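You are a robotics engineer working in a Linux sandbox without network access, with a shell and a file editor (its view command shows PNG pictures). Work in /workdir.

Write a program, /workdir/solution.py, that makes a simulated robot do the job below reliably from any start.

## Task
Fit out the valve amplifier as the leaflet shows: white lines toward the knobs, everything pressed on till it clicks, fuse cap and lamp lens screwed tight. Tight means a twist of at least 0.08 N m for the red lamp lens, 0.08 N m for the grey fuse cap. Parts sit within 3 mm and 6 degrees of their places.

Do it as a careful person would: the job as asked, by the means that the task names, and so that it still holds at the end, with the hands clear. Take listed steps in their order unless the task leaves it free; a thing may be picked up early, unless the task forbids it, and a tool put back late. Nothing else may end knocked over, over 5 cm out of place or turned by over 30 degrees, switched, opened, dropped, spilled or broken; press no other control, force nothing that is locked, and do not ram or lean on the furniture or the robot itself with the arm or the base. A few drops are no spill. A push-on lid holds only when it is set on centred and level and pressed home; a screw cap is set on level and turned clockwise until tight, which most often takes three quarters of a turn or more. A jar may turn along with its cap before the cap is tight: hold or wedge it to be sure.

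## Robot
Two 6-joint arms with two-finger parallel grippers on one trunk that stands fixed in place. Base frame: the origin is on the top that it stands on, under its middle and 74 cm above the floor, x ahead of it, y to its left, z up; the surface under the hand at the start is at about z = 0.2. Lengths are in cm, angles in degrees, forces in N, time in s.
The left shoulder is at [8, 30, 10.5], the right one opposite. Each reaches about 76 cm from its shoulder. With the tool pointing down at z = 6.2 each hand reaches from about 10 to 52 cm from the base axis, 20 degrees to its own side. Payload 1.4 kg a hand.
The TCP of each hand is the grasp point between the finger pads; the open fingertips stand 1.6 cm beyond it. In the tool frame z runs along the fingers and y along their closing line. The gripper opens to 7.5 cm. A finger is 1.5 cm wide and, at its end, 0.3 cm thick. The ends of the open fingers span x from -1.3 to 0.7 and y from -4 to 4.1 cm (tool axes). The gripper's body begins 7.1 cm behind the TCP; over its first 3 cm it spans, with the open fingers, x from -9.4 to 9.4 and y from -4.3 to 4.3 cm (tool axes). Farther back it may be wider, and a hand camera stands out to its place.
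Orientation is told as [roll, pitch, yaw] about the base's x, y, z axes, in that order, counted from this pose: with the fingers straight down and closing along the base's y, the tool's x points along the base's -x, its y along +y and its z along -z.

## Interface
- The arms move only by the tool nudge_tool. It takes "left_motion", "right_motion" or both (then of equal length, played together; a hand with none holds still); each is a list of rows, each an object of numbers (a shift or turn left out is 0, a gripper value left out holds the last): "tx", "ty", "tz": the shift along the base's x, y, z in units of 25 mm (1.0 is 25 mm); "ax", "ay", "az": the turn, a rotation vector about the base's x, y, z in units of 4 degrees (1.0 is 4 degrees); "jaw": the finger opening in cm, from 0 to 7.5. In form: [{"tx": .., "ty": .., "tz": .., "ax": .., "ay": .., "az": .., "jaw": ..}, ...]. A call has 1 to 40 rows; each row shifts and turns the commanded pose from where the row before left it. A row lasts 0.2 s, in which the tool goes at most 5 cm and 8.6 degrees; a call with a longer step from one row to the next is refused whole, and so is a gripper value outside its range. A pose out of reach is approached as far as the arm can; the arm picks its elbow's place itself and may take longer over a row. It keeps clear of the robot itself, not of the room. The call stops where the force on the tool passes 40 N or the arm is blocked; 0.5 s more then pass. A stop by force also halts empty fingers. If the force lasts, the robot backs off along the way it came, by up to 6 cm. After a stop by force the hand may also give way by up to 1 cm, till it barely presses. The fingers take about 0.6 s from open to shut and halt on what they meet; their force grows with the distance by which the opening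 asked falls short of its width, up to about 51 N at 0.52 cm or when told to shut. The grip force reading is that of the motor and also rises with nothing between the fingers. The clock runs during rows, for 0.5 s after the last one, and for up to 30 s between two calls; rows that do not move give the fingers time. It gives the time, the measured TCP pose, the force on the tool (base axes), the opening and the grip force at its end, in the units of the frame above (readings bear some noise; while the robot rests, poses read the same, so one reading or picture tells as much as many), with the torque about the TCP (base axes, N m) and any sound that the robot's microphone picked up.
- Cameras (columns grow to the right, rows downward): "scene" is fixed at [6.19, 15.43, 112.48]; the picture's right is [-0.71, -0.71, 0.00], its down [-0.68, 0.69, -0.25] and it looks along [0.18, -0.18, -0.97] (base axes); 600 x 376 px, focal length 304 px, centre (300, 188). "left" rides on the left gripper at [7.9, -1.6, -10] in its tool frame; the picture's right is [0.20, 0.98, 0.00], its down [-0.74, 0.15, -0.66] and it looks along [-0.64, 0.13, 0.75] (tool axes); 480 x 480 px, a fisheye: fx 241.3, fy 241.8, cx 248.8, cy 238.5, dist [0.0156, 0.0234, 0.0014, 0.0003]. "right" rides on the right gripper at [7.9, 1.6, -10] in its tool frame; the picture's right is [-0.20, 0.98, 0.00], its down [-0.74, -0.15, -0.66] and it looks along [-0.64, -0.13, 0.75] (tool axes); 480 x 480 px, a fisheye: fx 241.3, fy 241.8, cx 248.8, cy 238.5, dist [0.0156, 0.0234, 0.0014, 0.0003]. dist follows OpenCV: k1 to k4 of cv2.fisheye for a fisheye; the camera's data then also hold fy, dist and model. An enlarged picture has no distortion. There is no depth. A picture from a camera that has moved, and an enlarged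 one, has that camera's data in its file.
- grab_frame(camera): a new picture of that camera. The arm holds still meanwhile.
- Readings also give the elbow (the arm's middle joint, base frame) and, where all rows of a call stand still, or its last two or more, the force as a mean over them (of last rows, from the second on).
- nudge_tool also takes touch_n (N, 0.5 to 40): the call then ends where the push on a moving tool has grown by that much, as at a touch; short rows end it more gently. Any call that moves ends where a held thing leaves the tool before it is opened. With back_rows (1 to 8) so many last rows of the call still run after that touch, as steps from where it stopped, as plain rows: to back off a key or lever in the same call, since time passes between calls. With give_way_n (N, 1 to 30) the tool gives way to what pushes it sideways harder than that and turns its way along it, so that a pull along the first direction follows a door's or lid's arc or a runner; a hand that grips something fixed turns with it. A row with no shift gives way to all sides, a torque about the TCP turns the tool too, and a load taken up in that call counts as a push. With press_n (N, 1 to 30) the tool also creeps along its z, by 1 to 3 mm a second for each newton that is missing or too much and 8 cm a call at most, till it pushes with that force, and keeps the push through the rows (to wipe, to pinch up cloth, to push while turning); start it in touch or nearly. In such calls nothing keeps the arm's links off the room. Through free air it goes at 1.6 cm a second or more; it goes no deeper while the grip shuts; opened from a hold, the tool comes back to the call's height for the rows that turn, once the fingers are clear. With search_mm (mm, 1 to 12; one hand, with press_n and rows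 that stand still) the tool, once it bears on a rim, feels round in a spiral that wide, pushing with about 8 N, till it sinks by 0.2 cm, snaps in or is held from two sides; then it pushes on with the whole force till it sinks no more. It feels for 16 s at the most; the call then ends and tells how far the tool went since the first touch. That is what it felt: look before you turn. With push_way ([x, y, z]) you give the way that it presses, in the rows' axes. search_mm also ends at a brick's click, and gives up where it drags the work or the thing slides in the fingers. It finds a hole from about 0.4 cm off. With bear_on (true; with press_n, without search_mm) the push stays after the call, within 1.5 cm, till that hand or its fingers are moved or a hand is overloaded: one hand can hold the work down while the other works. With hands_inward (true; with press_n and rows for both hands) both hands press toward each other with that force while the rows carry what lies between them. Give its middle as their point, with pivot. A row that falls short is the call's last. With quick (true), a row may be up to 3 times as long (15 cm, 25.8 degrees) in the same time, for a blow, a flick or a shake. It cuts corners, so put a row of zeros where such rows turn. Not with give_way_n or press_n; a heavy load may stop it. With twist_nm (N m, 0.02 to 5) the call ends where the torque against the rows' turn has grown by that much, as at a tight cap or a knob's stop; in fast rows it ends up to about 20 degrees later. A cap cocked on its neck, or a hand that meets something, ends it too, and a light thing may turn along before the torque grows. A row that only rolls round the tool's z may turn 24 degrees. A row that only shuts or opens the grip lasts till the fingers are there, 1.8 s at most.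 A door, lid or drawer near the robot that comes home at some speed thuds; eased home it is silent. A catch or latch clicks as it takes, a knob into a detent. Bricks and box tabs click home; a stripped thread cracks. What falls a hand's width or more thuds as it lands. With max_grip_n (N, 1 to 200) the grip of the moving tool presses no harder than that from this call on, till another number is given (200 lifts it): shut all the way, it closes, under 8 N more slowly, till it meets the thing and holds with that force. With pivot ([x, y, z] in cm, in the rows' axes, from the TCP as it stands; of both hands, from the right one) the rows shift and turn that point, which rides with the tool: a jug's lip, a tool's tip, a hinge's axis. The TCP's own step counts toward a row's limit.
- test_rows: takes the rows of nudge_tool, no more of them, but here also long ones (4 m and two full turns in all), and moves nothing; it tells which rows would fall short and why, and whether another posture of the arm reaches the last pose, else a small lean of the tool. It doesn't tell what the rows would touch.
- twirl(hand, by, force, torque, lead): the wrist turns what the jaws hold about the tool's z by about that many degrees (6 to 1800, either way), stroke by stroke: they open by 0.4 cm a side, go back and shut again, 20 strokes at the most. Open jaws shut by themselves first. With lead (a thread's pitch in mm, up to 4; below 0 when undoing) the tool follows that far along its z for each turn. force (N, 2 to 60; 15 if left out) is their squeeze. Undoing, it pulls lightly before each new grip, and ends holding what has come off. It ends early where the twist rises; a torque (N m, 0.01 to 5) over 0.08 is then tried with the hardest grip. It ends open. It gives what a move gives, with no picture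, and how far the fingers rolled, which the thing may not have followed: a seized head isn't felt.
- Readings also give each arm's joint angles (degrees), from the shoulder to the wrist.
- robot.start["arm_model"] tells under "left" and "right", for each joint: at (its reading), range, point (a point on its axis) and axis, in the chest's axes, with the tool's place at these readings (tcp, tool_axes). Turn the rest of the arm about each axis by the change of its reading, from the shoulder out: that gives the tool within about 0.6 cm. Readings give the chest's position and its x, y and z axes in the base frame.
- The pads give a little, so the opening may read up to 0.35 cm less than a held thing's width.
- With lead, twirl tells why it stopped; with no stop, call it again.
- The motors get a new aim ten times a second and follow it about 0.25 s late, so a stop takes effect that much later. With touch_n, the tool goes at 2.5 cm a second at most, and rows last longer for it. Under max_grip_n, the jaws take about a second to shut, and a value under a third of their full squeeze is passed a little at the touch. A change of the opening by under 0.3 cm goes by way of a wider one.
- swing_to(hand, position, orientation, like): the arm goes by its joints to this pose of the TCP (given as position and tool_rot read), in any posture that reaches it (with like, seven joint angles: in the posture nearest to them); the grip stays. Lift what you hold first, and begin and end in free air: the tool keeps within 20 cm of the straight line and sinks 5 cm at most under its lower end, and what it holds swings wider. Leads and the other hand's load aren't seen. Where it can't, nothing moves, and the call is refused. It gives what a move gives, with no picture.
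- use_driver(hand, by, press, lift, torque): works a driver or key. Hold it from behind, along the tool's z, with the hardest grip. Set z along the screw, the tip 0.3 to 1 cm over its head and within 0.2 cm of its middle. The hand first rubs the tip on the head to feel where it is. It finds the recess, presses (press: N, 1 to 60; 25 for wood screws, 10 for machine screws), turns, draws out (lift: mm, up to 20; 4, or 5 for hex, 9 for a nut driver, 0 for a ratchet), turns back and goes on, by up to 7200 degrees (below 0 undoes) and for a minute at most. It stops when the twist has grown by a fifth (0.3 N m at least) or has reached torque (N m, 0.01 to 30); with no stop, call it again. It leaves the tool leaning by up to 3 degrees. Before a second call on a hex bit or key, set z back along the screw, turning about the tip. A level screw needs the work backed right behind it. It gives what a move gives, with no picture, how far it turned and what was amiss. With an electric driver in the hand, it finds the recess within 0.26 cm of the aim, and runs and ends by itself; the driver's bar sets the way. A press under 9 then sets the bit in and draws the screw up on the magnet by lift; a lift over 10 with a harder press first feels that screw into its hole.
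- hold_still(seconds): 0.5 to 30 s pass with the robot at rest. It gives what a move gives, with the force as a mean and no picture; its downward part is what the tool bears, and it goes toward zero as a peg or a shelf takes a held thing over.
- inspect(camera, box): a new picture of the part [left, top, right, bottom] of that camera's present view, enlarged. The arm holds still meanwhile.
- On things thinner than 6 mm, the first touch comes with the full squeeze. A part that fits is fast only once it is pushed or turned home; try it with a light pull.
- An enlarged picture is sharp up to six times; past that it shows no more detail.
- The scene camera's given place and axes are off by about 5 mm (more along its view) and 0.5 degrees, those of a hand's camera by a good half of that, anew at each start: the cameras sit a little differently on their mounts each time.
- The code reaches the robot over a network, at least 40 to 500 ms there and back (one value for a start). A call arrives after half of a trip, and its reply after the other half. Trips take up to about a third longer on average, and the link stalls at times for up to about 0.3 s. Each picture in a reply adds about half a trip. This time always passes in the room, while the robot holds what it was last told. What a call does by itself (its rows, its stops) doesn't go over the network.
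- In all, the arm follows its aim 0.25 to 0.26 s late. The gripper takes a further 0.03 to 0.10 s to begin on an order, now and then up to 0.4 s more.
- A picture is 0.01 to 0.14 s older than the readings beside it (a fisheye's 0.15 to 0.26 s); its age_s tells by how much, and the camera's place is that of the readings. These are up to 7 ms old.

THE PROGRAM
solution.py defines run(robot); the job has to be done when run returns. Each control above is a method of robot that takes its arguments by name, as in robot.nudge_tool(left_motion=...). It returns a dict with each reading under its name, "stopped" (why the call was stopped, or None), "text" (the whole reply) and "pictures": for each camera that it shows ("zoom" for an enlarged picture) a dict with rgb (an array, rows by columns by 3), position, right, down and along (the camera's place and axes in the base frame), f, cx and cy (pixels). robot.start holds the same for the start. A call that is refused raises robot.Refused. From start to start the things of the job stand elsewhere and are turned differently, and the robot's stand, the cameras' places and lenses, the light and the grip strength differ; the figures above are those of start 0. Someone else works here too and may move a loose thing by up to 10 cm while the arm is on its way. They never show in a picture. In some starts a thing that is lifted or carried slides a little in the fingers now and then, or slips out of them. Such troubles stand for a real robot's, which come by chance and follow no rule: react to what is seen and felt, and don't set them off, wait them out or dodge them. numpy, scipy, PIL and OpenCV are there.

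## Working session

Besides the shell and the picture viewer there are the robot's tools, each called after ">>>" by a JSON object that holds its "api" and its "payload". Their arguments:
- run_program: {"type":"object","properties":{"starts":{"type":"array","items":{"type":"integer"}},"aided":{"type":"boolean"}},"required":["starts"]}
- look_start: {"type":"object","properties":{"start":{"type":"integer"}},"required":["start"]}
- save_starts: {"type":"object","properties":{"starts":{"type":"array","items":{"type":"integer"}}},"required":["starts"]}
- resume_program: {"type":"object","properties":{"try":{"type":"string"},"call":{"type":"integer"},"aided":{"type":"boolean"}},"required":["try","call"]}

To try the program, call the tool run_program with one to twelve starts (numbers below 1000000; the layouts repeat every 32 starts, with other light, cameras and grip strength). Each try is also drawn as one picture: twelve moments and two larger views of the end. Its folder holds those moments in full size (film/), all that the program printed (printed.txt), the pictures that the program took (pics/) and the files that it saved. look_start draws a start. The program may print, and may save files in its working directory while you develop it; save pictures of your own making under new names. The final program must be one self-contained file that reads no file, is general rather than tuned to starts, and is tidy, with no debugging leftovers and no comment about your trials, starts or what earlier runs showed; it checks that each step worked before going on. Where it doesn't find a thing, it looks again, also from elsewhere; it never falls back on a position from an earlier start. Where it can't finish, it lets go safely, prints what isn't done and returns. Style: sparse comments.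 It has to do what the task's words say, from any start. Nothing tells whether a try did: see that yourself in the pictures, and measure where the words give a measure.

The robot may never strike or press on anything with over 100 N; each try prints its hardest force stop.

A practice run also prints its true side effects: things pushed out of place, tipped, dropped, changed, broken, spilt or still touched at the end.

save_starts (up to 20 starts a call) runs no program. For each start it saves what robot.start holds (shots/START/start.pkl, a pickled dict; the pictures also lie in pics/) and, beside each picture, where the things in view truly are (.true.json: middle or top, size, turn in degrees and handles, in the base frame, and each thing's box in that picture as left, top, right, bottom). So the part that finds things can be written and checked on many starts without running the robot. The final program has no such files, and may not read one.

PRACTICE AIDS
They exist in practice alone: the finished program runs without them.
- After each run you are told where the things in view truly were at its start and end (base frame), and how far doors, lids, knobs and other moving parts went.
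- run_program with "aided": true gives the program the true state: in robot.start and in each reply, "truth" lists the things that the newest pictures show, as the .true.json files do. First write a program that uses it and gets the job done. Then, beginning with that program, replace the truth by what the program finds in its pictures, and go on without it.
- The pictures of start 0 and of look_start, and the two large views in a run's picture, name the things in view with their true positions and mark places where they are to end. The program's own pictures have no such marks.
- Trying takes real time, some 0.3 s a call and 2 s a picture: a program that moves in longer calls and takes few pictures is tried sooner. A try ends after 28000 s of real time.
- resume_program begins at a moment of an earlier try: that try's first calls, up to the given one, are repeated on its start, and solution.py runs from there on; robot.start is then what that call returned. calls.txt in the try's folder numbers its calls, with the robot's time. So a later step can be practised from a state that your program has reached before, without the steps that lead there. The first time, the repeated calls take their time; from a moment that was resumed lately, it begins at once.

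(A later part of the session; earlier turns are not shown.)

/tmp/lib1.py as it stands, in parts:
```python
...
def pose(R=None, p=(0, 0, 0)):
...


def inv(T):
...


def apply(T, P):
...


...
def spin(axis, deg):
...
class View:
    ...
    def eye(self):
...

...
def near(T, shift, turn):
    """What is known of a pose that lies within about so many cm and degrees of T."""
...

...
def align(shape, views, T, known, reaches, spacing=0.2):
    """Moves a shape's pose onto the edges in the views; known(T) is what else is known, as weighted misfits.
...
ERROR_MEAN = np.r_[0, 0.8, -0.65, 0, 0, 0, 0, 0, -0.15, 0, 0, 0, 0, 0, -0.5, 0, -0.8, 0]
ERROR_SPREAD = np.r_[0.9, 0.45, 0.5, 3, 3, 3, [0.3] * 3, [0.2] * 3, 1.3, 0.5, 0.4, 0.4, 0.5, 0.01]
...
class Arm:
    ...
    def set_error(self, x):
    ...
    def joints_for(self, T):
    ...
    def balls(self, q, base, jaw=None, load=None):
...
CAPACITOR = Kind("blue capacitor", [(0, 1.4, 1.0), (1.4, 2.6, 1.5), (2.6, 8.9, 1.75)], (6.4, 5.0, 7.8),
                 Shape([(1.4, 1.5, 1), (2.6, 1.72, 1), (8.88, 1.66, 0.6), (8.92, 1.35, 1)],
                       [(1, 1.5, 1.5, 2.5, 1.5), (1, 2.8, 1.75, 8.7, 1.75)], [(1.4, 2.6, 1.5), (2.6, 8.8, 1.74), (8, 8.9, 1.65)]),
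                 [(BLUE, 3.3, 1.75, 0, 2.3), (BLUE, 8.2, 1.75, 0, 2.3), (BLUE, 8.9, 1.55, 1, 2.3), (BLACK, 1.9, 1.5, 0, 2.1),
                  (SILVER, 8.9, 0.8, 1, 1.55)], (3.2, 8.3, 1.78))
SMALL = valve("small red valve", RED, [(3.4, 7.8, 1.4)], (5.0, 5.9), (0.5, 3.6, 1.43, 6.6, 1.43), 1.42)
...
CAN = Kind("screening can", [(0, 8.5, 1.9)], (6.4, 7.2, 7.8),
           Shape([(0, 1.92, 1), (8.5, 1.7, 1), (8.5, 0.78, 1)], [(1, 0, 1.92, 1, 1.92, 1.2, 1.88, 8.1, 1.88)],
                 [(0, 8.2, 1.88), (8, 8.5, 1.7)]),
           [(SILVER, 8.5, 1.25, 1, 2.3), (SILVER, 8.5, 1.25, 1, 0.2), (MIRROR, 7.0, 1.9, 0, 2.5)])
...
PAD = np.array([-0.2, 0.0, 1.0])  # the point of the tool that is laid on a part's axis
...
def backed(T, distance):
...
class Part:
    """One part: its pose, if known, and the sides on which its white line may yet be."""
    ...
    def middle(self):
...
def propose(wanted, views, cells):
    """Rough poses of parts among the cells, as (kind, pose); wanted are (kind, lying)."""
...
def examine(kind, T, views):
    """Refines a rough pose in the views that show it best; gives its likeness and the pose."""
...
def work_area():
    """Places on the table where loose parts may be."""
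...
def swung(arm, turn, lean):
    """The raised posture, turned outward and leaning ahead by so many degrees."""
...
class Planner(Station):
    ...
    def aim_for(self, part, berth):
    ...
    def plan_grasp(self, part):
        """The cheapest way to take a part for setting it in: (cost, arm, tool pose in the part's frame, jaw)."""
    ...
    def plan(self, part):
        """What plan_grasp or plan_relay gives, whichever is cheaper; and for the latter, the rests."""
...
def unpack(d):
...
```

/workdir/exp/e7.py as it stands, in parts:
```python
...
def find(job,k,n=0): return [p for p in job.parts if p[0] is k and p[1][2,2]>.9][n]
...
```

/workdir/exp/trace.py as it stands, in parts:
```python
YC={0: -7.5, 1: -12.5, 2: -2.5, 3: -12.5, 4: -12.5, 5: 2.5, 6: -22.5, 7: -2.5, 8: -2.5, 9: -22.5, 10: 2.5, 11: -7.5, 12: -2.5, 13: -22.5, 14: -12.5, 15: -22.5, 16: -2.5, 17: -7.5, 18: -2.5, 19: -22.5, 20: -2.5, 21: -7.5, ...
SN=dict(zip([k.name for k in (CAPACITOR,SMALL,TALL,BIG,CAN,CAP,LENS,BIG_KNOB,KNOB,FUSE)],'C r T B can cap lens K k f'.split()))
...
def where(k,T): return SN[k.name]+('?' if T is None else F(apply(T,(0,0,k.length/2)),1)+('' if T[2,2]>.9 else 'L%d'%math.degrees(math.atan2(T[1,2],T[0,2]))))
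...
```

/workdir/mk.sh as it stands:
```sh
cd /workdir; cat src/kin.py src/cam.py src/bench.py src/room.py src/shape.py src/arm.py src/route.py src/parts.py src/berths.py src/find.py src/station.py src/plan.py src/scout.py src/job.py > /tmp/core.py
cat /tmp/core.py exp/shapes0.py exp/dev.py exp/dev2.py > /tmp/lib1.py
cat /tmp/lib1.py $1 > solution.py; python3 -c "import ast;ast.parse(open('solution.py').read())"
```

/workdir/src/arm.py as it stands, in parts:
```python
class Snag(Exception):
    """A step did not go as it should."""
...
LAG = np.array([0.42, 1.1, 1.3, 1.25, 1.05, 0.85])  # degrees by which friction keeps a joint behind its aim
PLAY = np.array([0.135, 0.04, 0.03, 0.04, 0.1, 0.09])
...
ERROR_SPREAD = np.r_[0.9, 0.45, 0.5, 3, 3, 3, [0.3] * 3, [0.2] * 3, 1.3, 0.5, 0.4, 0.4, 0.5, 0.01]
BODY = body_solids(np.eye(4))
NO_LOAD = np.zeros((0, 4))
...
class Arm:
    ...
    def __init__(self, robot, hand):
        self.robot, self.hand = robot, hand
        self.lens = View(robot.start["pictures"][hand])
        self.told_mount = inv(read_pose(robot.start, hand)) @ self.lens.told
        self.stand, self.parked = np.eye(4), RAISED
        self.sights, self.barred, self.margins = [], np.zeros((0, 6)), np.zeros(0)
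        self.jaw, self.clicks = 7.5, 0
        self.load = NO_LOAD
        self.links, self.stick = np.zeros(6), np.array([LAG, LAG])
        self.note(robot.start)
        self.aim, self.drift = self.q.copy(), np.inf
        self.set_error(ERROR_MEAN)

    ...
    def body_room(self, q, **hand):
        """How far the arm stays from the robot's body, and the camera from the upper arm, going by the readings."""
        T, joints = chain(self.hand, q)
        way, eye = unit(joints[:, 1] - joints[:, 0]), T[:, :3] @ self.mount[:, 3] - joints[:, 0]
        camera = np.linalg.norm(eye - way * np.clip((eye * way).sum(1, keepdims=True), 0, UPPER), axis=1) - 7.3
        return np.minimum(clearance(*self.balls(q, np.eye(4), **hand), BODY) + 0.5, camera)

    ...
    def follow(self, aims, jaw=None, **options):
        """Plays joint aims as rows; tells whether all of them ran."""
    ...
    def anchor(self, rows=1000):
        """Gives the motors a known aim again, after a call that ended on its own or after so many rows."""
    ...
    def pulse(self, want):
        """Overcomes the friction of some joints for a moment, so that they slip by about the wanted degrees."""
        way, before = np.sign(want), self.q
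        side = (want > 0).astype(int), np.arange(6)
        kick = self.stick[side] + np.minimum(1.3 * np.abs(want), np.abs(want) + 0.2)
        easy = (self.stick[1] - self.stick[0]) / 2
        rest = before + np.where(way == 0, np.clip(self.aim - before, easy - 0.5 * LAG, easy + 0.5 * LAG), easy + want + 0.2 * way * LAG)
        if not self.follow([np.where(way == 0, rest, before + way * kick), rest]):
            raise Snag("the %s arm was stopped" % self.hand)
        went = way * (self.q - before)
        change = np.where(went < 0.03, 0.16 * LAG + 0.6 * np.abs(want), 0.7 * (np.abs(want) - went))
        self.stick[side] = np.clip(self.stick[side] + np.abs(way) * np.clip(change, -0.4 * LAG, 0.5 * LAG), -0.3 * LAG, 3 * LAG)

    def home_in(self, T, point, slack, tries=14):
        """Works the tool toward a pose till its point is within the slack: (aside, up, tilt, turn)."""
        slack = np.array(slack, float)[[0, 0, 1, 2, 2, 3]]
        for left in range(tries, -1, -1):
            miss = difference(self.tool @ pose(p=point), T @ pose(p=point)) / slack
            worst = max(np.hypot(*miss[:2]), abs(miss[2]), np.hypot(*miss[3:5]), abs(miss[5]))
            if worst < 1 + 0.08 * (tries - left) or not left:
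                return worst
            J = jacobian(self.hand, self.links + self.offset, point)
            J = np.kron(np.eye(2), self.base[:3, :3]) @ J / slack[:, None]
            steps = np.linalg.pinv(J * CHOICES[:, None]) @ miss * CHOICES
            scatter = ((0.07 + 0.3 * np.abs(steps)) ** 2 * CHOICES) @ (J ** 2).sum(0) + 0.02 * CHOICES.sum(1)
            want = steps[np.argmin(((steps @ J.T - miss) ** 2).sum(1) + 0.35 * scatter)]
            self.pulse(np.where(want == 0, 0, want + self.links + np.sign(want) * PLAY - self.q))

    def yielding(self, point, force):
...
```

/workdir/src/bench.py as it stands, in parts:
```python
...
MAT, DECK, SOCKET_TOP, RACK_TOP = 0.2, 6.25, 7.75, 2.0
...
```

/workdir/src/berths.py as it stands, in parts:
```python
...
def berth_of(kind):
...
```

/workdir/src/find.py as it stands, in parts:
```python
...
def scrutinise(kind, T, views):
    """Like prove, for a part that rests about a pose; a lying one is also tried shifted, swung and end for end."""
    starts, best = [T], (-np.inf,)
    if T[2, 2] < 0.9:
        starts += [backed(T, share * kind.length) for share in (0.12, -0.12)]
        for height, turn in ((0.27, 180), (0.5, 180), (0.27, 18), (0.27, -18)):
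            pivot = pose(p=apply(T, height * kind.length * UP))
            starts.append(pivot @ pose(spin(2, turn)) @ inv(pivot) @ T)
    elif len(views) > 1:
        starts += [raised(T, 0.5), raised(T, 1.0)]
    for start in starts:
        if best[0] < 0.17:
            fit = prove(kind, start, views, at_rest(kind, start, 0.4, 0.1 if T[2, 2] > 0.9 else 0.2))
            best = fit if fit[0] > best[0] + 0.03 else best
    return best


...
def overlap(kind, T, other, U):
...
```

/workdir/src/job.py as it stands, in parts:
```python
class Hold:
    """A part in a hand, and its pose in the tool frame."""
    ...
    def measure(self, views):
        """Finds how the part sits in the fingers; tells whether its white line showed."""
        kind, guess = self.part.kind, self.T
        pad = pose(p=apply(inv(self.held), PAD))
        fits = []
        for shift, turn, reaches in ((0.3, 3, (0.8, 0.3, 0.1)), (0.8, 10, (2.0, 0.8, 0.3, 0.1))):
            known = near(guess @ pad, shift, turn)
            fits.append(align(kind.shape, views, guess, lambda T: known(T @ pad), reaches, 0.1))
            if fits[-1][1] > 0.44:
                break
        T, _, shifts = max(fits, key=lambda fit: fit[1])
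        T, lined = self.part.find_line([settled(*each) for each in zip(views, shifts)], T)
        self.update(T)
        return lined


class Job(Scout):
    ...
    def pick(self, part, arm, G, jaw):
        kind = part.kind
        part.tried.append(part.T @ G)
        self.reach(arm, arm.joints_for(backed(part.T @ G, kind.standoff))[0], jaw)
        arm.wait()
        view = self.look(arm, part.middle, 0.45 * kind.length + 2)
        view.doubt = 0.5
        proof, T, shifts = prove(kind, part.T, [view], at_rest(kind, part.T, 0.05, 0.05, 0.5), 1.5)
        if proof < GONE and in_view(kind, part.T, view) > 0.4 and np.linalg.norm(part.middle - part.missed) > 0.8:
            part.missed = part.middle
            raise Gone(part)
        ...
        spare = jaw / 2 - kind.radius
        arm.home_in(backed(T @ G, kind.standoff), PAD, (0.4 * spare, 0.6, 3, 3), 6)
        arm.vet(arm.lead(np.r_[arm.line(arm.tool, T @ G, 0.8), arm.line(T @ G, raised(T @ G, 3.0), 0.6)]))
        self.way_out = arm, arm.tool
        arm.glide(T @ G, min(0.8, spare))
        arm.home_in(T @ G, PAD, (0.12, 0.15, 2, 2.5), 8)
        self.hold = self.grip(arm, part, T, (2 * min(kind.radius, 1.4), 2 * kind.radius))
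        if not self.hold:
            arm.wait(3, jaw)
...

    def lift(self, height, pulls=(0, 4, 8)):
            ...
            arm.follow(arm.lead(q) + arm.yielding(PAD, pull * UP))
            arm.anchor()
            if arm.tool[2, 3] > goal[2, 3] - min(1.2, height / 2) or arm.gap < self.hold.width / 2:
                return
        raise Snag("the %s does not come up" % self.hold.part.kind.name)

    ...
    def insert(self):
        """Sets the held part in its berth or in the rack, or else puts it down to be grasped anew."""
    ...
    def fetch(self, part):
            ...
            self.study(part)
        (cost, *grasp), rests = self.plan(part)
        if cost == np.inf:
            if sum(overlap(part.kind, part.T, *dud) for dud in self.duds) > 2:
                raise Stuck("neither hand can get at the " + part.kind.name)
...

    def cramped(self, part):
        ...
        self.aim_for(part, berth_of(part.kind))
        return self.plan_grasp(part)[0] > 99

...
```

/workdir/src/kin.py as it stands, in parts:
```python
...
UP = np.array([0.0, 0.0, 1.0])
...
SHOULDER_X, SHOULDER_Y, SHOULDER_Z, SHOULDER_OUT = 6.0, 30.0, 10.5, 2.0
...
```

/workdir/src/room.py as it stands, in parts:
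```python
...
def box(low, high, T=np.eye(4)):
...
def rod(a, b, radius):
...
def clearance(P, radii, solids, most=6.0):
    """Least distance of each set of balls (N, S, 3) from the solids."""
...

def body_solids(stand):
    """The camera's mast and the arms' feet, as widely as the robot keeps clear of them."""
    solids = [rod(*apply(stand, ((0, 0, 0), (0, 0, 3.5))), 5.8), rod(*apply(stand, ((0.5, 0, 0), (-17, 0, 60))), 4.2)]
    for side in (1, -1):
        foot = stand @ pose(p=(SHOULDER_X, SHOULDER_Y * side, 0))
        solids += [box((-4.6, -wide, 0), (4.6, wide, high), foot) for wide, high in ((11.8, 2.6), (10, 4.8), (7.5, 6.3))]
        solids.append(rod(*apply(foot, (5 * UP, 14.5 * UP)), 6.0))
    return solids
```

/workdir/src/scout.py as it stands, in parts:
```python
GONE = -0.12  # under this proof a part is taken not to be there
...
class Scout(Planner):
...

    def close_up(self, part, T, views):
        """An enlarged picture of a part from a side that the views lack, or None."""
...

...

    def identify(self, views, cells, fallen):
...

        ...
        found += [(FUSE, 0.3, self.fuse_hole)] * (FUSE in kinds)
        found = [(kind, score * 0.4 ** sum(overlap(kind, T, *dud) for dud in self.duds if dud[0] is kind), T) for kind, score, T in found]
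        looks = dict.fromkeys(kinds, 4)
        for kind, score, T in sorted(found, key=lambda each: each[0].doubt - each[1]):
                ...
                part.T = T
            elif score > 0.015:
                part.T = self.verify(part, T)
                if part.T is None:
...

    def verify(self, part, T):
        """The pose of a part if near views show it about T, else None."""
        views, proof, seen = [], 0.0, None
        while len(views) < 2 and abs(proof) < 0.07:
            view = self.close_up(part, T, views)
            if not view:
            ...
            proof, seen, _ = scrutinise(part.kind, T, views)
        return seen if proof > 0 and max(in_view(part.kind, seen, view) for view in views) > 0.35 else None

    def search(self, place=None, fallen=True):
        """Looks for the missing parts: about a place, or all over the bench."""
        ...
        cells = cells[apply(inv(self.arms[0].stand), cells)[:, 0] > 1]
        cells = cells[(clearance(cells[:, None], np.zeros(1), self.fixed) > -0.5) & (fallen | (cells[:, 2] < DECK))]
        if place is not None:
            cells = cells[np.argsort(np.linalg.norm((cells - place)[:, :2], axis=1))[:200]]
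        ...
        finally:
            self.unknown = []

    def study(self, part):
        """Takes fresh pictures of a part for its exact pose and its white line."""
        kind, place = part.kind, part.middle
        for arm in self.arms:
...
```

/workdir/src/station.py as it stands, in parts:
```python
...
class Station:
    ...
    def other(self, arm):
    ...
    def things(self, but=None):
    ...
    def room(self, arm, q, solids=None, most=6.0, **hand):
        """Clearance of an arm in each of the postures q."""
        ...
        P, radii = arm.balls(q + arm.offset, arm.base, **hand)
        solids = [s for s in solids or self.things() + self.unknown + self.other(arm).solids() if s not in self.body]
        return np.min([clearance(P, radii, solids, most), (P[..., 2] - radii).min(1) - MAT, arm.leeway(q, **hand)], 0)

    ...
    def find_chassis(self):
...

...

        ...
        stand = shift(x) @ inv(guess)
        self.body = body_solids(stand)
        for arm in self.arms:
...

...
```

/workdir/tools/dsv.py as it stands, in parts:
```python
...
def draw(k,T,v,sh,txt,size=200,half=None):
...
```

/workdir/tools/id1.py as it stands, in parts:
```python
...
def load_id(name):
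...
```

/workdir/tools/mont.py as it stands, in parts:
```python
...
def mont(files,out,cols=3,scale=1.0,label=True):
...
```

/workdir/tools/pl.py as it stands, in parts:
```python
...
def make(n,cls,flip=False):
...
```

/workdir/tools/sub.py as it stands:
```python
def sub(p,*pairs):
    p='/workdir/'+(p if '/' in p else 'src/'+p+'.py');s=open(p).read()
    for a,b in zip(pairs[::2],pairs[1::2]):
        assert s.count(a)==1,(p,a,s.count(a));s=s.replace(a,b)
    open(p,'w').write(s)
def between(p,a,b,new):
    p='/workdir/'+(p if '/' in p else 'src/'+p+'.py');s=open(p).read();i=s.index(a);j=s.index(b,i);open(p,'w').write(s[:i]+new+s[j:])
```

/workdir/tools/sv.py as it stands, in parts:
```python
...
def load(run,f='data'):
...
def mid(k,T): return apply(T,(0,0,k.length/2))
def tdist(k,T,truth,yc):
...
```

```bash
cd /workdir; export OMP_NUM_THREADS=1; cat > /tmp/e.py <<'E'
import sys;sys.path.insert(0,'tools')
from sub import sub
sub('src/job.py','''        kind, guess = self.part.kind, self.T
        pad = pose(p=apply(inv(self.held), PAD))
        fits = []
        for shift, turn, reaches in ((0.3, 3, (0.8, 0.3, 0.1)), (0.8, 10, (2.0, 0.8, 0.3, 0.1))):
            known = near(guess @ pad, shift, turn)
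            fits.append(align(kind.shape, views, guess, lambda T: known(T @ pad), reaches, 0.1))
            if fits[-1][1] > 0.44:
                break
        T, _, shifts = max(fits, key=lambda fit: fit[1])
''','''        kind, pads, best = self.part.kind, self.arm.tool @ pose(p=PAD), (None, -1)
        starts = [(self.T, 1, 1.0), (self.T, 2.5, 0.44)]
        for swing in (0, 15, -15, 35, -35, 55, -55):
            for slid in (0.12, 0.22, 0, -0.12):
                starts.append((pads @ pose(spin(1, swing)) @ inv(pads) @ backed(self.T, slid * kind.length), 1.5, 0.35))
        for guess, wide, enough in starts:
            if best[1] < enough:
                pad, known = inv(guess) @ pads, near(pads, 0.3 * wide, 3.5 * wide)
                fit = align(kind.shape, views, guess, lambda T: known(T @ pad), (0.8 * wide, 0.3 * wide, 0.25, 0.1), 0.1)
                best = fit if fit[1] > best[1] + 0.02 else best
        T, self.share, shifts = best
''')
E
python3 /tmp/e.py; grep -n "def backed" -A3 src/*.py; sh mk.sh exp/trace.py; cat > tools/ms2.py <<'E'
from dsv import *
import time
class A: pass
ims=[]
for name in sys.argv[1:]:
    k,T0,views,truth,yc=pickle.load(open('/tmp/ms/%s.pkl'%name,'rb'));k=KN[k];V=[unpack(v) for v in views]
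    f=[s for s in V[0].screens if len(s.half)==3 and abs(s.half[0]-1.15)<.01][:2]
    arm=A();arm.gap=4;arm.tool=pose(f[0].T[:3,:3].astype(float),(f[0].T[:3,3]+f[1].T[:3,3])/2)@pose(p=(.4,0,-1.1))
    p=Part(k);h=Hold(arm,p,T0);t=time.time();l=h.measure(V)
    print(name,'%.2f'%h.share,l,tdist(k,h.T,truth,yc).round(1),'tilt %.0f'%math.degrees(math.acos(h.T[2,2])),'%.1fs'%(time.time()-t))
    ims+=[draw(k,h.T,v,np.zeros(3),name,300) for v in V[:2]]
mont(ims,'/tmp/a.png',4)
E
rm -f /tmp/a.png; python3 tools/ms2.py 033_79_652 033_79_668 031_64_412 032_89_160
```

```text
src/berths.py:49:def backed(T, distance):
src/berths.py-50-    return T @ pose(p=(0, 0, -distance))
src/berths.py-51-
src/berths.py-52-
033_79_652 0.51 True [-0.1  0.4 -0.1] tilt 10 0.2s
033_79_668 0.29 False [0.  0.2 3.7] tilt 17 2.1s
031_64_412 0.48 True [-0.1  0.2  0.3] tilt 2 0.1s
032_89_160 0.45 True [-0.1 -0.1  1.2] tilt 6 0.1s
```

View /tmp/a.png

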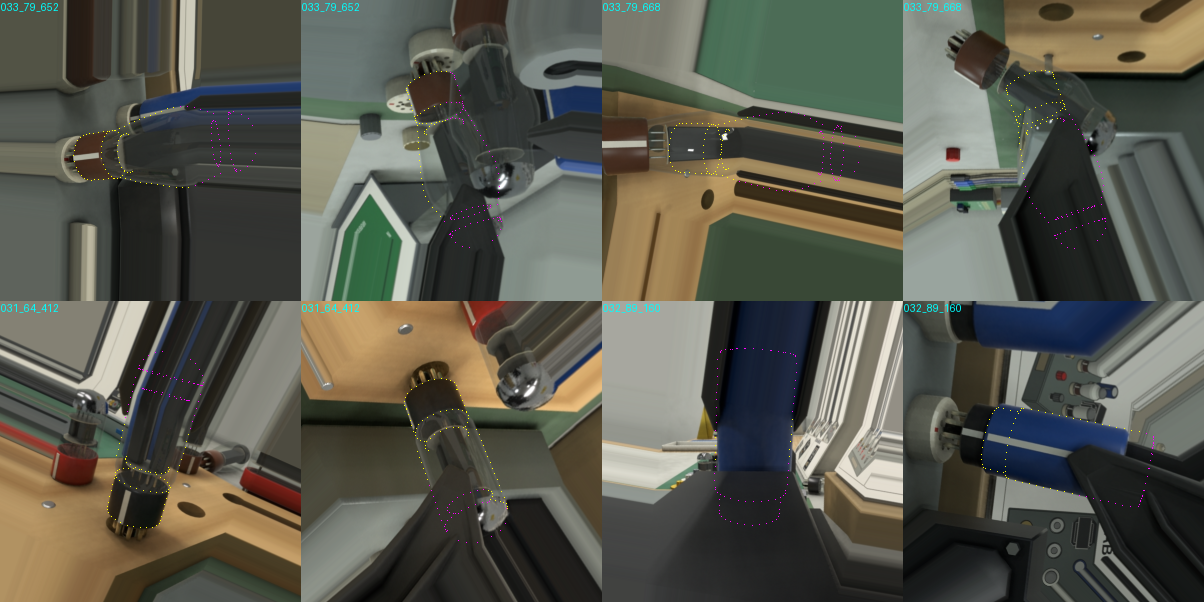

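```bash
cd /workdir; export OMP_NUM_THREADS=1; rm -f /tmp/a.png; python3 - <<'E'
import sys;sys.path.insert(0,'tools')
from dsv import *
ims=[]
for name in ('033_79_652','033_79_668'):
    k,T0,views,truth,yc=pickle.load(open('/tmp/ms/%s.pkl'%name,'rb'));V=[unpack(v) for v in views]
    ims+=[cv2.resize(v.rgb,(300,300)) for v in V]
mont(ims,'/tmp/a.png',4)
E
```

```text
(no output)
```

View /tmp/a.png

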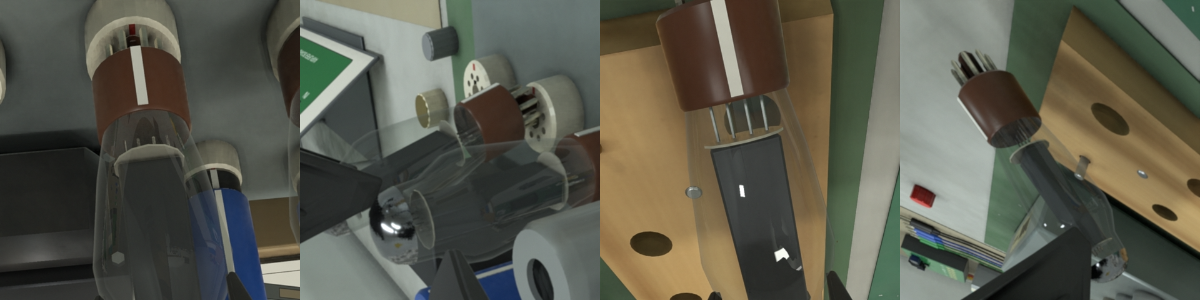

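```bash
cd /workdir; export OMP_NUM_THREADS=1; sed -n 50,93p src/berths.py; cat > /tmp/e.py <<'E'
import sys;sys.path.insert(0,'tools')
from sub import sub
sub('src/job.py','''        starts = [(self.T, 1, 1.0), (self.T, 2.5, 0.44)]
        for swing in (0, 15, -15, 35, -35, 55, -55):
            for slid in (0.12, 0.22, 0, -0.12):
                starts.append((pads @ pose(spin(1, swing)) @ inv(pads) @ backed(self.T, slid * kind.length), 1.5, 0.35))
        for guess, wide, enough in starts:
            if best[1] < enough:
                pad, known = inv(guess) @ pads, near(pads, 0.3 * wide, 3.5 * wide)
                fit = align(kind.shape, views, guess, lambda T: known(T @ pad), (0.8 * wide, 0.3 * wide, 0.25, 0.1), 0.1)
                best = fit if fit[1] > best[1] + 0.02 else best
        T, self.share, shifts = best
''','''        starts = [(self.T, 1, 1.0), (self.T, 2.5, 0.5)]
        for swing in (0, 15, -15, 35, -35, 55, -55):
            for slid in (0.12, 0.22, 0, -0.12):
                guess = pads @ pose(spin(1, swing)) @ inv(pads) @ backed(self.T, slid * kind.length)
                starts.append((guess, 1.5, 0.35 if swing else 0.52))
        for guess, wide, enough in starts:
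            if best[1] < enough:
                pad, known = inv(guess) @ pads, near(pads, 0.3 * wide, 3.3 * wide)
                fit = align(kind.shape, views, guess, lambda T: known(T @ pad), (0.8 * wide, 0.3 * wide, 0.25, 0.1), 0.1)
                best = fit if fit[1] > best[1] + 0.035 else best
        T, _, shifts = best
''')
sub('src/find.py','''    starts, best = [T], (-np.inf,)
    if T[2, 2] < 0.9:
        starts += [backed(T, share * kind.length) for share in (0.12, -0.12)]
        for height, turn in ((0.27, 180), (0.5, 180), (0.27, 18), (0.27, -18)):
            pivot = pose(p=apply(T, height * kind.length * UP))
''','''    starts, best, base = [T], (-np.inf,), min(2.4, kind.length / 2)
    if T[2, 2] < 0.9:
        starts += [backed(T, share * kind.length) for share in (0.12, -0.12)]
        for height, turn in ((base, 180), (kind.length / 2, 180), (base, 18), (base, -18)):
            pivot = pose(p=apply(T, height * UP))
''')
sub('src/scout.py','''        found = [(kind, score * 0.4 ** sum(overlap(kind, T, *dud) for dud in self.duds if dud[0] is kind), T) for kind, score, T in found]
''','''        found = [(kind, score * 0.4 ** min(self.failed(kind, T), 3), T) for kind, score, T in found if score > 0.015]
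''')
sub('src/scout.py','''            elif score > 0.015:
''','''            elif score > 0.008:
''')
sub('src/scout.py','''    def close_up(self''','''    def failed(self, kind, T):
        """How often a part has been looked or reached for in vain about a pose."""
        return sum(overlap(kind, T, *dud) for dud in self.duds if dud[0] is kind)

    def close_up(self''')
sub('src/scout.py','''        views, proof, seen = [], 0.0, None
        while len(views) < 2 and abs(proof) < 0.07:
''','''        least = max(-0.04 * part.searches, GONE)
        views, proof, seen = [], least, None
        while len(views) < 2 and least - 0.07 < proof < 0.07:
''')
sub('src/scout.py','return seen if proof > 0 and','return seen if proof > least and')
sub('src/scout.py','''        cells = cells[(clearance(cells[:, None], np.zeros(1), self.fixed) > -0.5) & (fallen | (cells[:, 2] < DECK))]
''','''        cells = cells[(clearance(cells[:, None], np.zeros(1), self.fixed) > -0.5) & (fallen | (cells[:, 2] < DECK))]
''')
sub('src/scout.py','''            self.unknown = []

''','''            self.unknown = []
        for part in self.parts:
            part.searches += part.T is None and fallen

''')
sub('src/job.py','sum(overlap(part.kind, part.T, *dud) for dud in self.duds) > 2','self.failed(part.kind, part.T) > 2')
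sub('src/room.py','''def body_solids(stand):
    """The camera's mast and the arms' feet, as widely as the robot keeps clear of them."""
    solids = [rod(*apply(stand, ((0, 0, 0), (0, 0, 3.5))), 5.8), rod(*apply(stand, ((0.5, 0, 0), (-17, 0, 60))), 4.2)]
    for side in (1, -1):
        foot = stand @ pose(p=(SHOULDER_X, SHOULDER_Y * side, 0))
        solids += [box((-4.6, -wide, 0), (4.6, wide, high), foot) for wide, high in ((11.8, 2.6), (10, 4.8), (7.5, 6.3))]
        solids.append(rod(*apply(foot, (5 * UP, 14.5 * UP)), 6.0))
    return solids
''','''def body_solids(stand, wide):
    """The camera's mast and the arms' feet: as they are, or as widely as the robot keeps clear of them."""
    solids = [rod(*apply(stand, ((0, 0, 0), (0, 0, 3.5))), 5 + 0.8 * wide), rod(*apply(stand, ((0.5, 0, 0), (-17, 0, 60))), 3.4 + 0.8 * wide)]
    for side in (1, -1):
        foot = stand @ pose(p=(SHOULDER_X, SHOULDER_Y * side, 0))
        solids += [box((-4.6, -y, 0), (4.6, y, high), foot) for y, high in ((11.8, 2.6), (10, 4.8), (7.5, 6.3)) if wide]
        solids += [rod(*apply(foot, (low * UP, high * UP)), r) for low, high, r in ((0, 5, 3.6), (5, 14.5, 5 + wide))]
    return solids
''')
sub('src/arm.py','body_solids(np.eye(4))','body_solids(np.eye(4), wide=True)')
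sub('src/station.py','body_solids(stand)','body_solids(stand, wide=False)')
sub('src/arm.py','''        refusal = re.search(r"row ([\\d, ]+) \\(row \\d+: the arm would meet the robot", reply["text"])
        if refusal:
            q = aims[[min(int(row), len(aims)) - 1 for row in refusal[1].split(",")]]
''','''        refusal = re.search(r"row ([\\d, ]+) \\(row \\d+: the arm would meet the (robot|other)", reply["text"])
        if refusal:
            q = aims[[min(int(row), len(aims)) - 1 for row in refusal[1].split(",")]]
            q = q[(refusal[2] == "robot") | (self.body_room(q, load=NO_LOAD) < 2.5)]
        if refusal and len(q):
''')
sub('src/arm.py','''        if not self.follow([np.where(way == 0, rest, before + way * kick), rest]):
            raise Snag("the %s arm was stopped" % self.hand)
''','''        if not self.follow([np.where(way == 0, rest, before + way * kick), rest]):
            if self.reply["stopped"]:
                raise Snag("the %s arm was stopped" % self.hand)
            self.anchor()
            return False
''')
sub('src/arm.py','''0.5 * LAG), -0.3 * LAG, 3 * LAG)
''','''0.5 * LAG), -0.3 * LAG, 3 * LAG)
        return True
''')
sub('src/arm.py','''            self.pulse(np.where(want == 0, 0, want + self.links + np.sign(want) * PLAY - self.q))
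''','''            if not self.pulse(np.where(want == 0, 0, want + self.links + np.sign(want) * PLAY - self.q)):
                return self.home_in(T, point, slack[[0, 2, 3, 5]], 0)
''')
sub('src/job.py','''        arm.home_in(backed(T @ G, kind.standoff), PAD, (0.4 * spare, 0.6, 3, 3), 6)
''','''        if arm.home_in(backed(T @ G, kind.standoff), PAD, (0.4 * spare, 0.6, 3, 3), 6) > 5:
            raise Snag("the %s hand does not come over the %s" % (arm.hand, kind.name))
''')
sub('src/job.py','''        arm.home_in(T @ G, PAD, (0.12, 0.15, 2, 2.5), 8)
''','''        arm.anchor()
        if arm.home_in(T @ G, PAD, (0.12, 0.15, 2, 2.5), 8) > 9:
            raise Snag("the %s hand does not get to the %s" % (arm.hand, kind.name))
''')
E
python3 /tmp/e.py; sed -i 's/body_solids(\(stand\|pose(p=(-35,-yc,0))\|job.arms\[0\].stand\))/body_solids(\1,False)/' tools/*.py exp/trace.py; grep -n "SHOULDER_X" src/kin.py | head -2
```

```text
    return T @ pose(p=(0, 0, -distance))


class Part:
    """One part: its pose, if known, and the sides on which its white line may yet be."""

    def __init__(self, kind):
        self.kind, self.fitted, self.seats, self.grasps, self.rakes = kind, False, {}, {}, 0
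        self.missed, self.tried, self.racked = np.full(3, np.inf), [], []
        self.forget()

    def forget(self):
        self.T, self.berth = None, None
        self.unseen = np.full(360, self.kind.line is not None)

    @property
    def middle(self):
        return apply(self.T, self.kind.length / 2 * UP)

    @property
    def upright(self):
        return self.T[2, 2] > 0.9

    def solids(self, T=None):
        T = self.T if T is None else T
        return [Solid(T @ pose(p=(0, 0, (a + b) / 2)), (r, (b - a) / 2)) for a, b, r in self.kind.body]

    def failures(self, T):
        """How often the work has gone wrong about each of the tool poses."""
        return sum(np.linalg.norm((T - failed) * (1, 1, 1, 0.1), axis=(-2, -1)) < 0.6 for failed in self.tried)

    def find_line(self, views, T):
        """The pose turned so that its x points to the white line, or else to where that most likely is."""
        if not self.kind.line:
            return T, True
        turn, bare = white_line(self.kind, views, T)
        if turn is not None:
            self.unseen[:] = False
            return T @ pose(spin(2, turn)), True
        if self.unseen.any() or bare[0]:
            self.unseen = self.unseen & ~bare if (self.unseen & ~bare).any() else ~bare
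            turn = int(np.argmax(np.cos(np.radians(np.arange(360)[:, None] - np.flatnonzero(self.unseen))).sum(1) + 999 * self.unseen))
            self.unseen, T = np.roll(self.unseen, -turn), T @ pose(spin(2, turn))
        return T, False
15:SHOULDER_X, SHOULDER_Y, SHOULDER_Z, SHOULDER_OUT = 6.0, 30.0, 10.5, 2.0
78:    shoulder = np.array([SHOULDER_X, SIDE[hand] * SHOULDER_Y, SHOULDER_Z]) + SHOULDER_OUT * A[..., 0]
```

```bash
cd /workdir; export OMP_NUM_THREADS=1; cat > /tmp/e.py <<'E'
import sys;sys.path.insert(0,'tools')
from sub import sub
sub('src/berths.py','''        self.missed, self.tried, self.racked = np.full(3, np.inf), [], []
''','''        self.missed, self.tried, self.racked, self.searches = np.full(3, np.inf), [], [], 0
''')
sub('src/scout.py','''            part.searches += part.T is None and fallen
''','''            part.searches = part.searches + fallen if part.T is None else 0
''')
sub('src/room.py','''        solids += [box((-4.6, -y, 0), (4.6, y, high), foot) for y, high in ((11.8, 2.6), (10, 4.8), (7.5, 6.3)) if wide]
''','''        plates = ((4.6, 11.8, 2.6), (4.6, 10, 4.8), (4.6, 7.5, 6.3)) if wide else ((3.6, 10, 1),)
        solids += [box((-x, -y, 0), (x, y, high), foot) for x, y, high in plates]
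''')
E
python3 /tmp/e.py; sh mk.sh exp/trace.py; cat > /tmp/q.py <<'E'
import sys;sys.path.insert(0,'tools')
from id1 import *
import pl
for name in ('033_95_90','033_95_187'):
    V,cells,fallen,stand,parts,kinds,miss,tr=load_id(name)
    for v in V:
        v.screens=[s for s in v.screens if not(abs(s.half[0]-4.6)<.01 or abs(s.half[0]-6)<.01 and abs(s.half[1]-4.75)<.01)]+body_solids(stand,False)
    cells=work_area();cells=cells[np.linalg.norm(cells-(-27,33,0),axis=1)<20]
    for k,T in propose([(SMALL,False)],V,cells):
        s,T=examine(k,T,V);print(name,round(s,3),mid(k,T).round(1))
rng=np.random.default_rng(0)
for n,kind in ((31,SMALL),(3,CAN),(4,CAPACITOR),(18,SMALL)):
  for trial in range(3):
    st=pl.make(n,Job)
    for a in st.arms: a.q=a.links=a.aim=a.parked=swung(a,95,0);a.set_error(ERROR_MEAN+rng.normal(size=18)*ERROR_SPREAD*np.r_[[1]*6,[0]*12])
    p=min((p for p in st.parts if p.kind is kind),key=lambda p:min(np.linalg.norm(p.middle-a.shoulder) for a in st.arms))
    st.aim_for(p,berth_of(p.kind));(c,arm,G,jaw),rests=st.plan(p)
    print(n,round(c,1),arm and (arm.hand,arm.joints_for(p.T@G)[0].round(),arm.body_room(arm.joints_for(p.T@G)[0][None],jaw=jaw).round(1)),bool(rests))
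E
python3 /tmp/q.py; grep -h -B2 "  grip" runs/03[0-3]*/log.txt | grep home | awk '{print $6}' | sort -n | tail
```

```text
033_95_90 0.256 [-27.5  33.4   3.9]
033_95_90 0.056 [-34.2  22.4   4. ]
033_95_90 0.054 [-31.2  33.4   3.9]
033_95_90 0.029 [-32.3  14.4   4. ]
033_95_90 0.035 [-31.3  36.4   4. ]
033_95_90 0.02 [-25.3  40.7   4.2]
033_95_187 0.374 [-27.   33.9   4.1]
033_95_187 0.065 [-34.2  22.2   4.1]
033_95_187 0.069 [-28.5  24.3   4. ]
033_95_187 0.044 [-31.1  23.9   4. ]
033_95_187 0.039 [-32.3  14.5   4. ]
033_95_187 0.003 [-13.7  24.2   3.9]
033_95_187 0.035 [-27.3  37.    4.1]
033_95_187 0.029 [-33.2  17.5   4. ]
31 10.3 ('right', array([ 87.,  19., 104.,   3.,   9.,   4.]), array([2.])) False
31 11.1 ('right', array([88., 21., 97., 14., 10.,  8.]), array([1.7])) False
31 9.7 ('right', array([88., 21., 98., 18.,  6.,  3.]), array([2.3])) False
3 20.9 ('right', array([-54., -29., 137.,  75.,   2., -21.]), array([0.5])) True
3 16.4 ('right', array([-23., -23., 136.,  76.,  -7.,  42.]), array([1.2])) True
3 19.5 ('right', array([-58., -30., 138.,  75.,   4., -30.]), array([0.9])) True
4 9.3 ('left', array([-41., -29., 137.,  63.,  -0.,  36.]), array([4.3])) False
4 7.6 ('right', array([72., 42., 62., 61., 39., 58.]), array([4.3])) False
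4 8.5 ('right', array([76., 33., 76., 39., 27., 36.]), array([3.4])) False
18 8.0 ('right', array([77., 27., 88., 35., 25., 31.]), array([3.6])) False
18 8.5 ('right', array([79., 25., 92., 30., 20., 20.]), array([3.])) False
18 10.6 ('right', array([ 84.,  20., 103.,  10.,  -0.,   2.]), array([1.8])) False
2.5
2.6
2.6
3.2
3.4
3.9
4.4
26.4
26.4
```

```bash
cd /workdir; export OMP_NUM_THREADS=1; cat > /tmp/e.py <<'E'
import sys;sys.path.insert(0,'tools')
from sub import sub
sub('src/station.py','''        solids = [s for s in solids or self.things() + self.unknown + self.other(arm).solids() if s not in self.body]
''','''        solids = solids or self.things() + self.unknown + self.other(arm).solids()
''')
E
python3 /tmp/e.py; sh mk.sh exp/trace.py; cat > tools/l7.py <<'E'
from pl import *
from multiprocessing import Pool
def one(n):
  rng=np.random.default_rng(n);o={}
  for trial in range(4):
    st=make(n,Job)
    for a in st.arms: a.q=a.links=a.aim=a.parked=swung(a,95,0);a.set_error(ERROR_MEAN+rng.normal(size=18)*ERROR_SPREAD*np.r_[[1.2]*6,[0]*12])
    for p in st.parts:
        if min(np.linalg.norm((p.middle-a.shoulder)[:2]) for a in st.arms)<14:
            st.aim_for(p,berth_of(p.kind));(c,arm,G,jaw),rests=st.plan(p)
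            s='%.1f%s'%(c,'R' if rests else '')
            if arm: q=arm.joints_for(p.T@G)[0][None];s+='%s(%.1f/%.1f)'%(arm.hand[0],arm.body_room(q,jaw=jaw)[0],st.room(arm,q,st.body,jaw=jaw)[0] if 0 else clearance(*arm.balls(q+arm.offset,arm.base,jaw=jaw),st.body)[0])
            o.setdefault('%s%s'%(SN[p.kind],np.round(p.middle[:2]+(35,YC[n]))),[]).append(s)
  return n,o
if __name__=='__main__':
  for n,o in Pool(2).map(one,[3,4,6,7,9,10,11,13,14,15,16,17,21,25,27,28,30,31],1):
    for k,s in o.items(): print(n,k,*s)
E
time python3 tools/l7.py
```

```text
3 can[ 13. -38.] 11.9Rr(2.4/1.6) inf 14.0Rr(1.6/1.8) 12.3Rr(2.0/2.0)
3 lens[ 15. -28.] 6.4r(1.7/0.8) 9.7l(2.6/0.1) 9.3r(0.8/0.8) 8.3r(1.1/0.8)
4 C[13. 21.] 8.6r(3.4/4.7) 8.6r(3.4/4.0) 8.9r(3.1/4.7) 7.6r(4.3/4.2)
6 k[ 13. -24.] 26.6Rr(0.1/0.8) 8.8r(0.7/1.0) 8.1r(1.0/0.5) 9.8r(0.5/1.0)
6 k[ 14. -35.] 20.0r(0.1/2.7) 9.5r(0.8/1.4) 8.8r(1.1/0.5) 12.2r(0.5/1.4)
7 C[18. 34.] 13.3l(2.2/3.3) 11.2r(2.9/2.3) 9.6l(4.0/3.8) 10.4l(4.0/4.0)
9 can[ 17. -33.] 7.7l(1.9/1.9) 9.0l(1.4/1.9) 5.2l(2.7/1.6) 7.0l(2.1/1.9)
9 T[ 15. -22.] 28.1Rr(1.5/2.8) 24.1r(0.3/2.1) 16.5r(1.5/1.6) 20.5r(0.7/2.1)
10 C[17. 34.] 11.2l(3.2/3.9) 11.6l(2.8/3.7) 16.0l(1.2/2.9) 9.5l(4.0/3.0)
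10 T[17. 25.] 13.9l(2.7/5.2) 13.3l(2.9/5.2) 14.5l(2.9/5.2) 13.2l(3.1/5.2)
11 can[ 15. -28.] 11.2l(0.8/1.2) 13.9l(0.2/1.2) 7.9l(2.1/0.9) 20.0Rr(0.5/0.9)
11 B[15. 28.] 37.1Rr(0.1/0.4) 40.7Rr(0.5/1.2) 24.9Rr(2.7/0.3) 31.2Rl(1.4/1.2)
13 K[ 18. -37.] 4.5r(2.3/3.5) 2.2r(3.6/2.8) 4.9r(3.2/4.1) 3.5r(3.5/4.6)
14 T[17. 22.] 29.2Rr(1.2/4.2) 10.5l(3.7/3.4) 11.9l(2.7/3.4) 15.0l(1.8/3.8)
14 cap[ 19. -31.] 3.0r(3.9/3.9) 5.7r(3.2/4.2) 7.2r(2.2/4.9) 4.0r(2.9/4.0)
14 k[ 14. -41.] 3.7r(2.9/3.0) 8.2r(1.0/3.4) 10.0r(0.6/2.0) 6.8r(1.3/3.4)
15 lens[ 13. -40.] inf 12.5r(0.3/1.8) 5.8r(2.1/2.0) 8.8r(0.8/2.1)
16 can[ 17. -24.] 3.0l(3.6/4.5) 2.8l(3.7/4.5) 2.5l(4.0/3.5) 4.9l(2.6/4.9)
21 C[18. 26.] 9.0l(4.2/3.7) 8.2r(3.8/3.1) 9.6r(3.8/5.1) 8.2r(3.8/3.1)
21 can[ 15. -24.] 3.6l(2.9/4.2) 4.2l(2.8/3.8) 4.6l(2.5/3.8) 2.7l(3.9/3.8)
25 C[15. 28.] 18.6r(0.7/2.0) 14.3r(1.9/2.0) 14.8l(1.8/0.5) 14.5r(1.6/2.0)
25 lens[ 19. -27.] 2.5r(3.6/4.0) 3.1r(3.7/4.8) 2.4r(4.5/4.8) 6.6r(2.0/4.8)
27 r[ 17. -21.] 8.2l(3.2/5.2) 6.5r(3.6/3.6) 6.2r(4.2/3.4) 7.9l(3.6/5.2)
27 can[ 17. -36.] 9.8r(0.8/1.6) 6.4r(2.1/2.0) 5.2r(2.4/1.2) 13.4Rr(2.0/3.8)
28 C[14. 25.] 8.4r(3.7/2.8) 11.8r(1.8/2.8) 14.4l(1.5/1.3) 11.5r(2.3/3.6)
30 can[ 17. -30.] 10.3l(0.9/2.6) 9.7Rr(3.1/3.2) 7.3l(2.0/2.6) 4.6l(2.7/2.2)
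30 k[ 14. -24.] 13.7l(0.2/2.0) 10.4r(0.8/0.5) 9.8r(1.0/0.7) 10.2l(1.4/2.2)
31 r[ 7. 21.] 11.2r(1.8/3.1) 11.1r(1.8/3.4) 11.0r(1.7/3.4) 8.1r(2.9/3.4)
31 cap[ 14. -25.] 9.7l(0.9/0.9) 8.1l(1.0/0.7) 7.3l(1.7/1.6) 9.0r(1.0/1.5)
real	0m52.292s
user	1m38.995s
sys	0m0.763s
```

```bash
cd /workdir; grep -h "TEXT" runs/0[23]*/log.txt | grep -v "heard: snap'\]\|torque grew" | sed -E 's/^\[[^]]*\] +//; s/[-0-9.]+/N/g' | cut -c1-130 | sort | uniq -c | sort -rn | head -30; grep -l "thud" runs/0[23]*/log.txt; cat exp/dev.py | head -60
```

```text
     41 TEXT nudge_tool None ["right hand out of reach, approached as far as the arm can: row N (row N: the arm would meet the robot's bod
     39 TEXT nudge_tool None ["left hand out of reach, approached as far as the arm can: row N (row N: the arm would meet the robot's body
     38 TEXT nudge_tool stopped in row N (left hand): it sank and bears again, or is held from two sides; the commanded pose is now the me
     29 TEXT nudge_tool None ['the left tool went since the first touch: [N, N, N]']
     21 TEXT test_rows None ['every row is in reach']
     16 TEXT test_rows None ["right hand would fall short: row N (row N: the arm would meet the robot's body; short by N cm and N degrees;
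     15 TEXT nudge_tool None ['left hand out of reach, approached as far as the arm can: row N (row N: the arm would meet the other arm; s
      5 TEXT test_rows None ['left hand would fall short: row N, N (row N: the arm would meet the other arm; short by N cm and N degrees; 
      5 TEXT nudge_tool None ['right hand out of reach, approached as far as the arm can: row N (row N: the arm would meet the other arm; 
      4 TEXT test_rows None ["right hand would fall short: row N, N, N, N, N, N, N, N, N, N, N, N (row N: the arm would meet the robot's b
      3 TEXT nudge_tool stopped in row N (right hand): the force on the tool passed its limit at N N (the readings are from after the stop
      2 TEXT test_rows None ['left hand would fall short: row N (row N: the arm would meet the other arm; short by N cm and N degrees; ano
      2 TEXT test_rows None ["left hand would fall short: row N, N, N, N, N (row N: the arm would meet the robot's body; short by N cm and
      2 TEXT nudge_tool None ['heard: pop']
      1 TEXT test_rows None ['left hand would fall short: row N, N, N (row N: the arm would meet the other arm; short by N cm and N degree
      1 TEXT test_rows None ["right hand would fall short: row N, N, N, N, N, N, N, N, N, N (row N: the arm would meet the robot's body; s
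      1 TEXT test_rows None ["right hand would fall short: row N, N, N, N, N, N (row N: the arm would meet the robot's body; short by N cm
      1 TEXT test_rows None ["left hand would fall short: row N, N, N, N, N, N, N, N, N, N, N (row N: the arm would meet the robot's body;
      1 TEXT test_rows None ["left hand would fall short: row N, N (row N: the arm would meet the robot's body; short by N cm and N degree
      1 TEXT nudge_tool stopped in row N (right hand): the held thing left the tool; the commanded pose is now the measured one ['stopped 
      1 TEXT nudge_tool stopped in row N (right hand): the held thing left the tool; the commanded pose is now the measured one ['heard: t
      1 TEXT nudge_tool stopped in row N (right hand): the arm was blocked (arm near the robot's body); the commanded pose is now the meas
      1 TEXT nudge_tool stopped in row N (left hand): the held thing left the tool; the commanded pose is now the measured one ['stopped i
      1 TEXT nudge_tool None ["right hand out of reach, approached as far as the arm can: row N (row N: the arm can't take that pose from 
runs/033_start99/log.txt


import time, pickle, builtins, os, sys, traceback
np.set_printoptions(precision=2,suppress=True,linewidth=220)
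def log(*a):
    with open('log.txt','a') as f: builtins.print('[%d %.0fs p%d]'%(DEV['n'],DEV['clock'],DEV['pics']),*a,file=f)
DEV={'n':0,'clock':0,'pics':0,'truth':{},'t0':time.time()}
class Spy:
    def __init__(self,robot):
        self.r=robot;self.start=robot.start;self.Refused=robot.Refused
        DEV['last']=robot.start.get('truth')
    def __getattr__(self,k):
        def f(**kw):
            DEV['n']+=1
            try: r=getattr(self.r,k)(**kw)
            except self.Refused as e: log('REFUSED',k,e);raise
            DEV['clock']=r.get('clock',DEV['clock']);DEV['pics']+=len(r['pictures'])
            if r['pictures']: DEV['last']=r.get('truth')
            else:
                x=[l for l in r['text'].split('\n') if not l.startswith(('clock','left_','right_','chest')) and 'joints allow' not in l and 'stops so far' not in l and 'every row' not in l]
                if x or r['stopped']: log('  TEXT',k,r['stopped'],x)
            return r
        return f
```

```bash
cd /workdir; export OMP_NUM_THREADS=1; cat > /tmp/e.py <<'E'
import sys;sys.path.insert(0,'tools')
from sub import sub
sub('src/arm.py','''        self.jaw, self.clicks = 7.5, 0
''','''        self.jaw, self.clicks, self.daring = 7.5, 0, 0.5
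''')
sub('src/arm.py','BODY) + 0.5, camera)','BODY) + self.daring, camera)')
sub('src/job.py','''        (cost, *grasp), rests = self.plan(part)
        if cost == np.inf:
''','''        for daring in (0.5, 1.3):
            for arm in self.arms:
                arm.daring = daring
            (cost, *grasp), rests = self.plan(part)
            if cost < np.inf:
                break
        else:
''')
sub('src/job.py','return self.plan_grasp(part)[0] > 99','return self.plan_grasp(part)[0] > 20')
E
python3 /tmp/e.py; sh mk.sh exp/trace.py; python3 tools/names.py
```

```text
undefined []
unused []
long [450]
```

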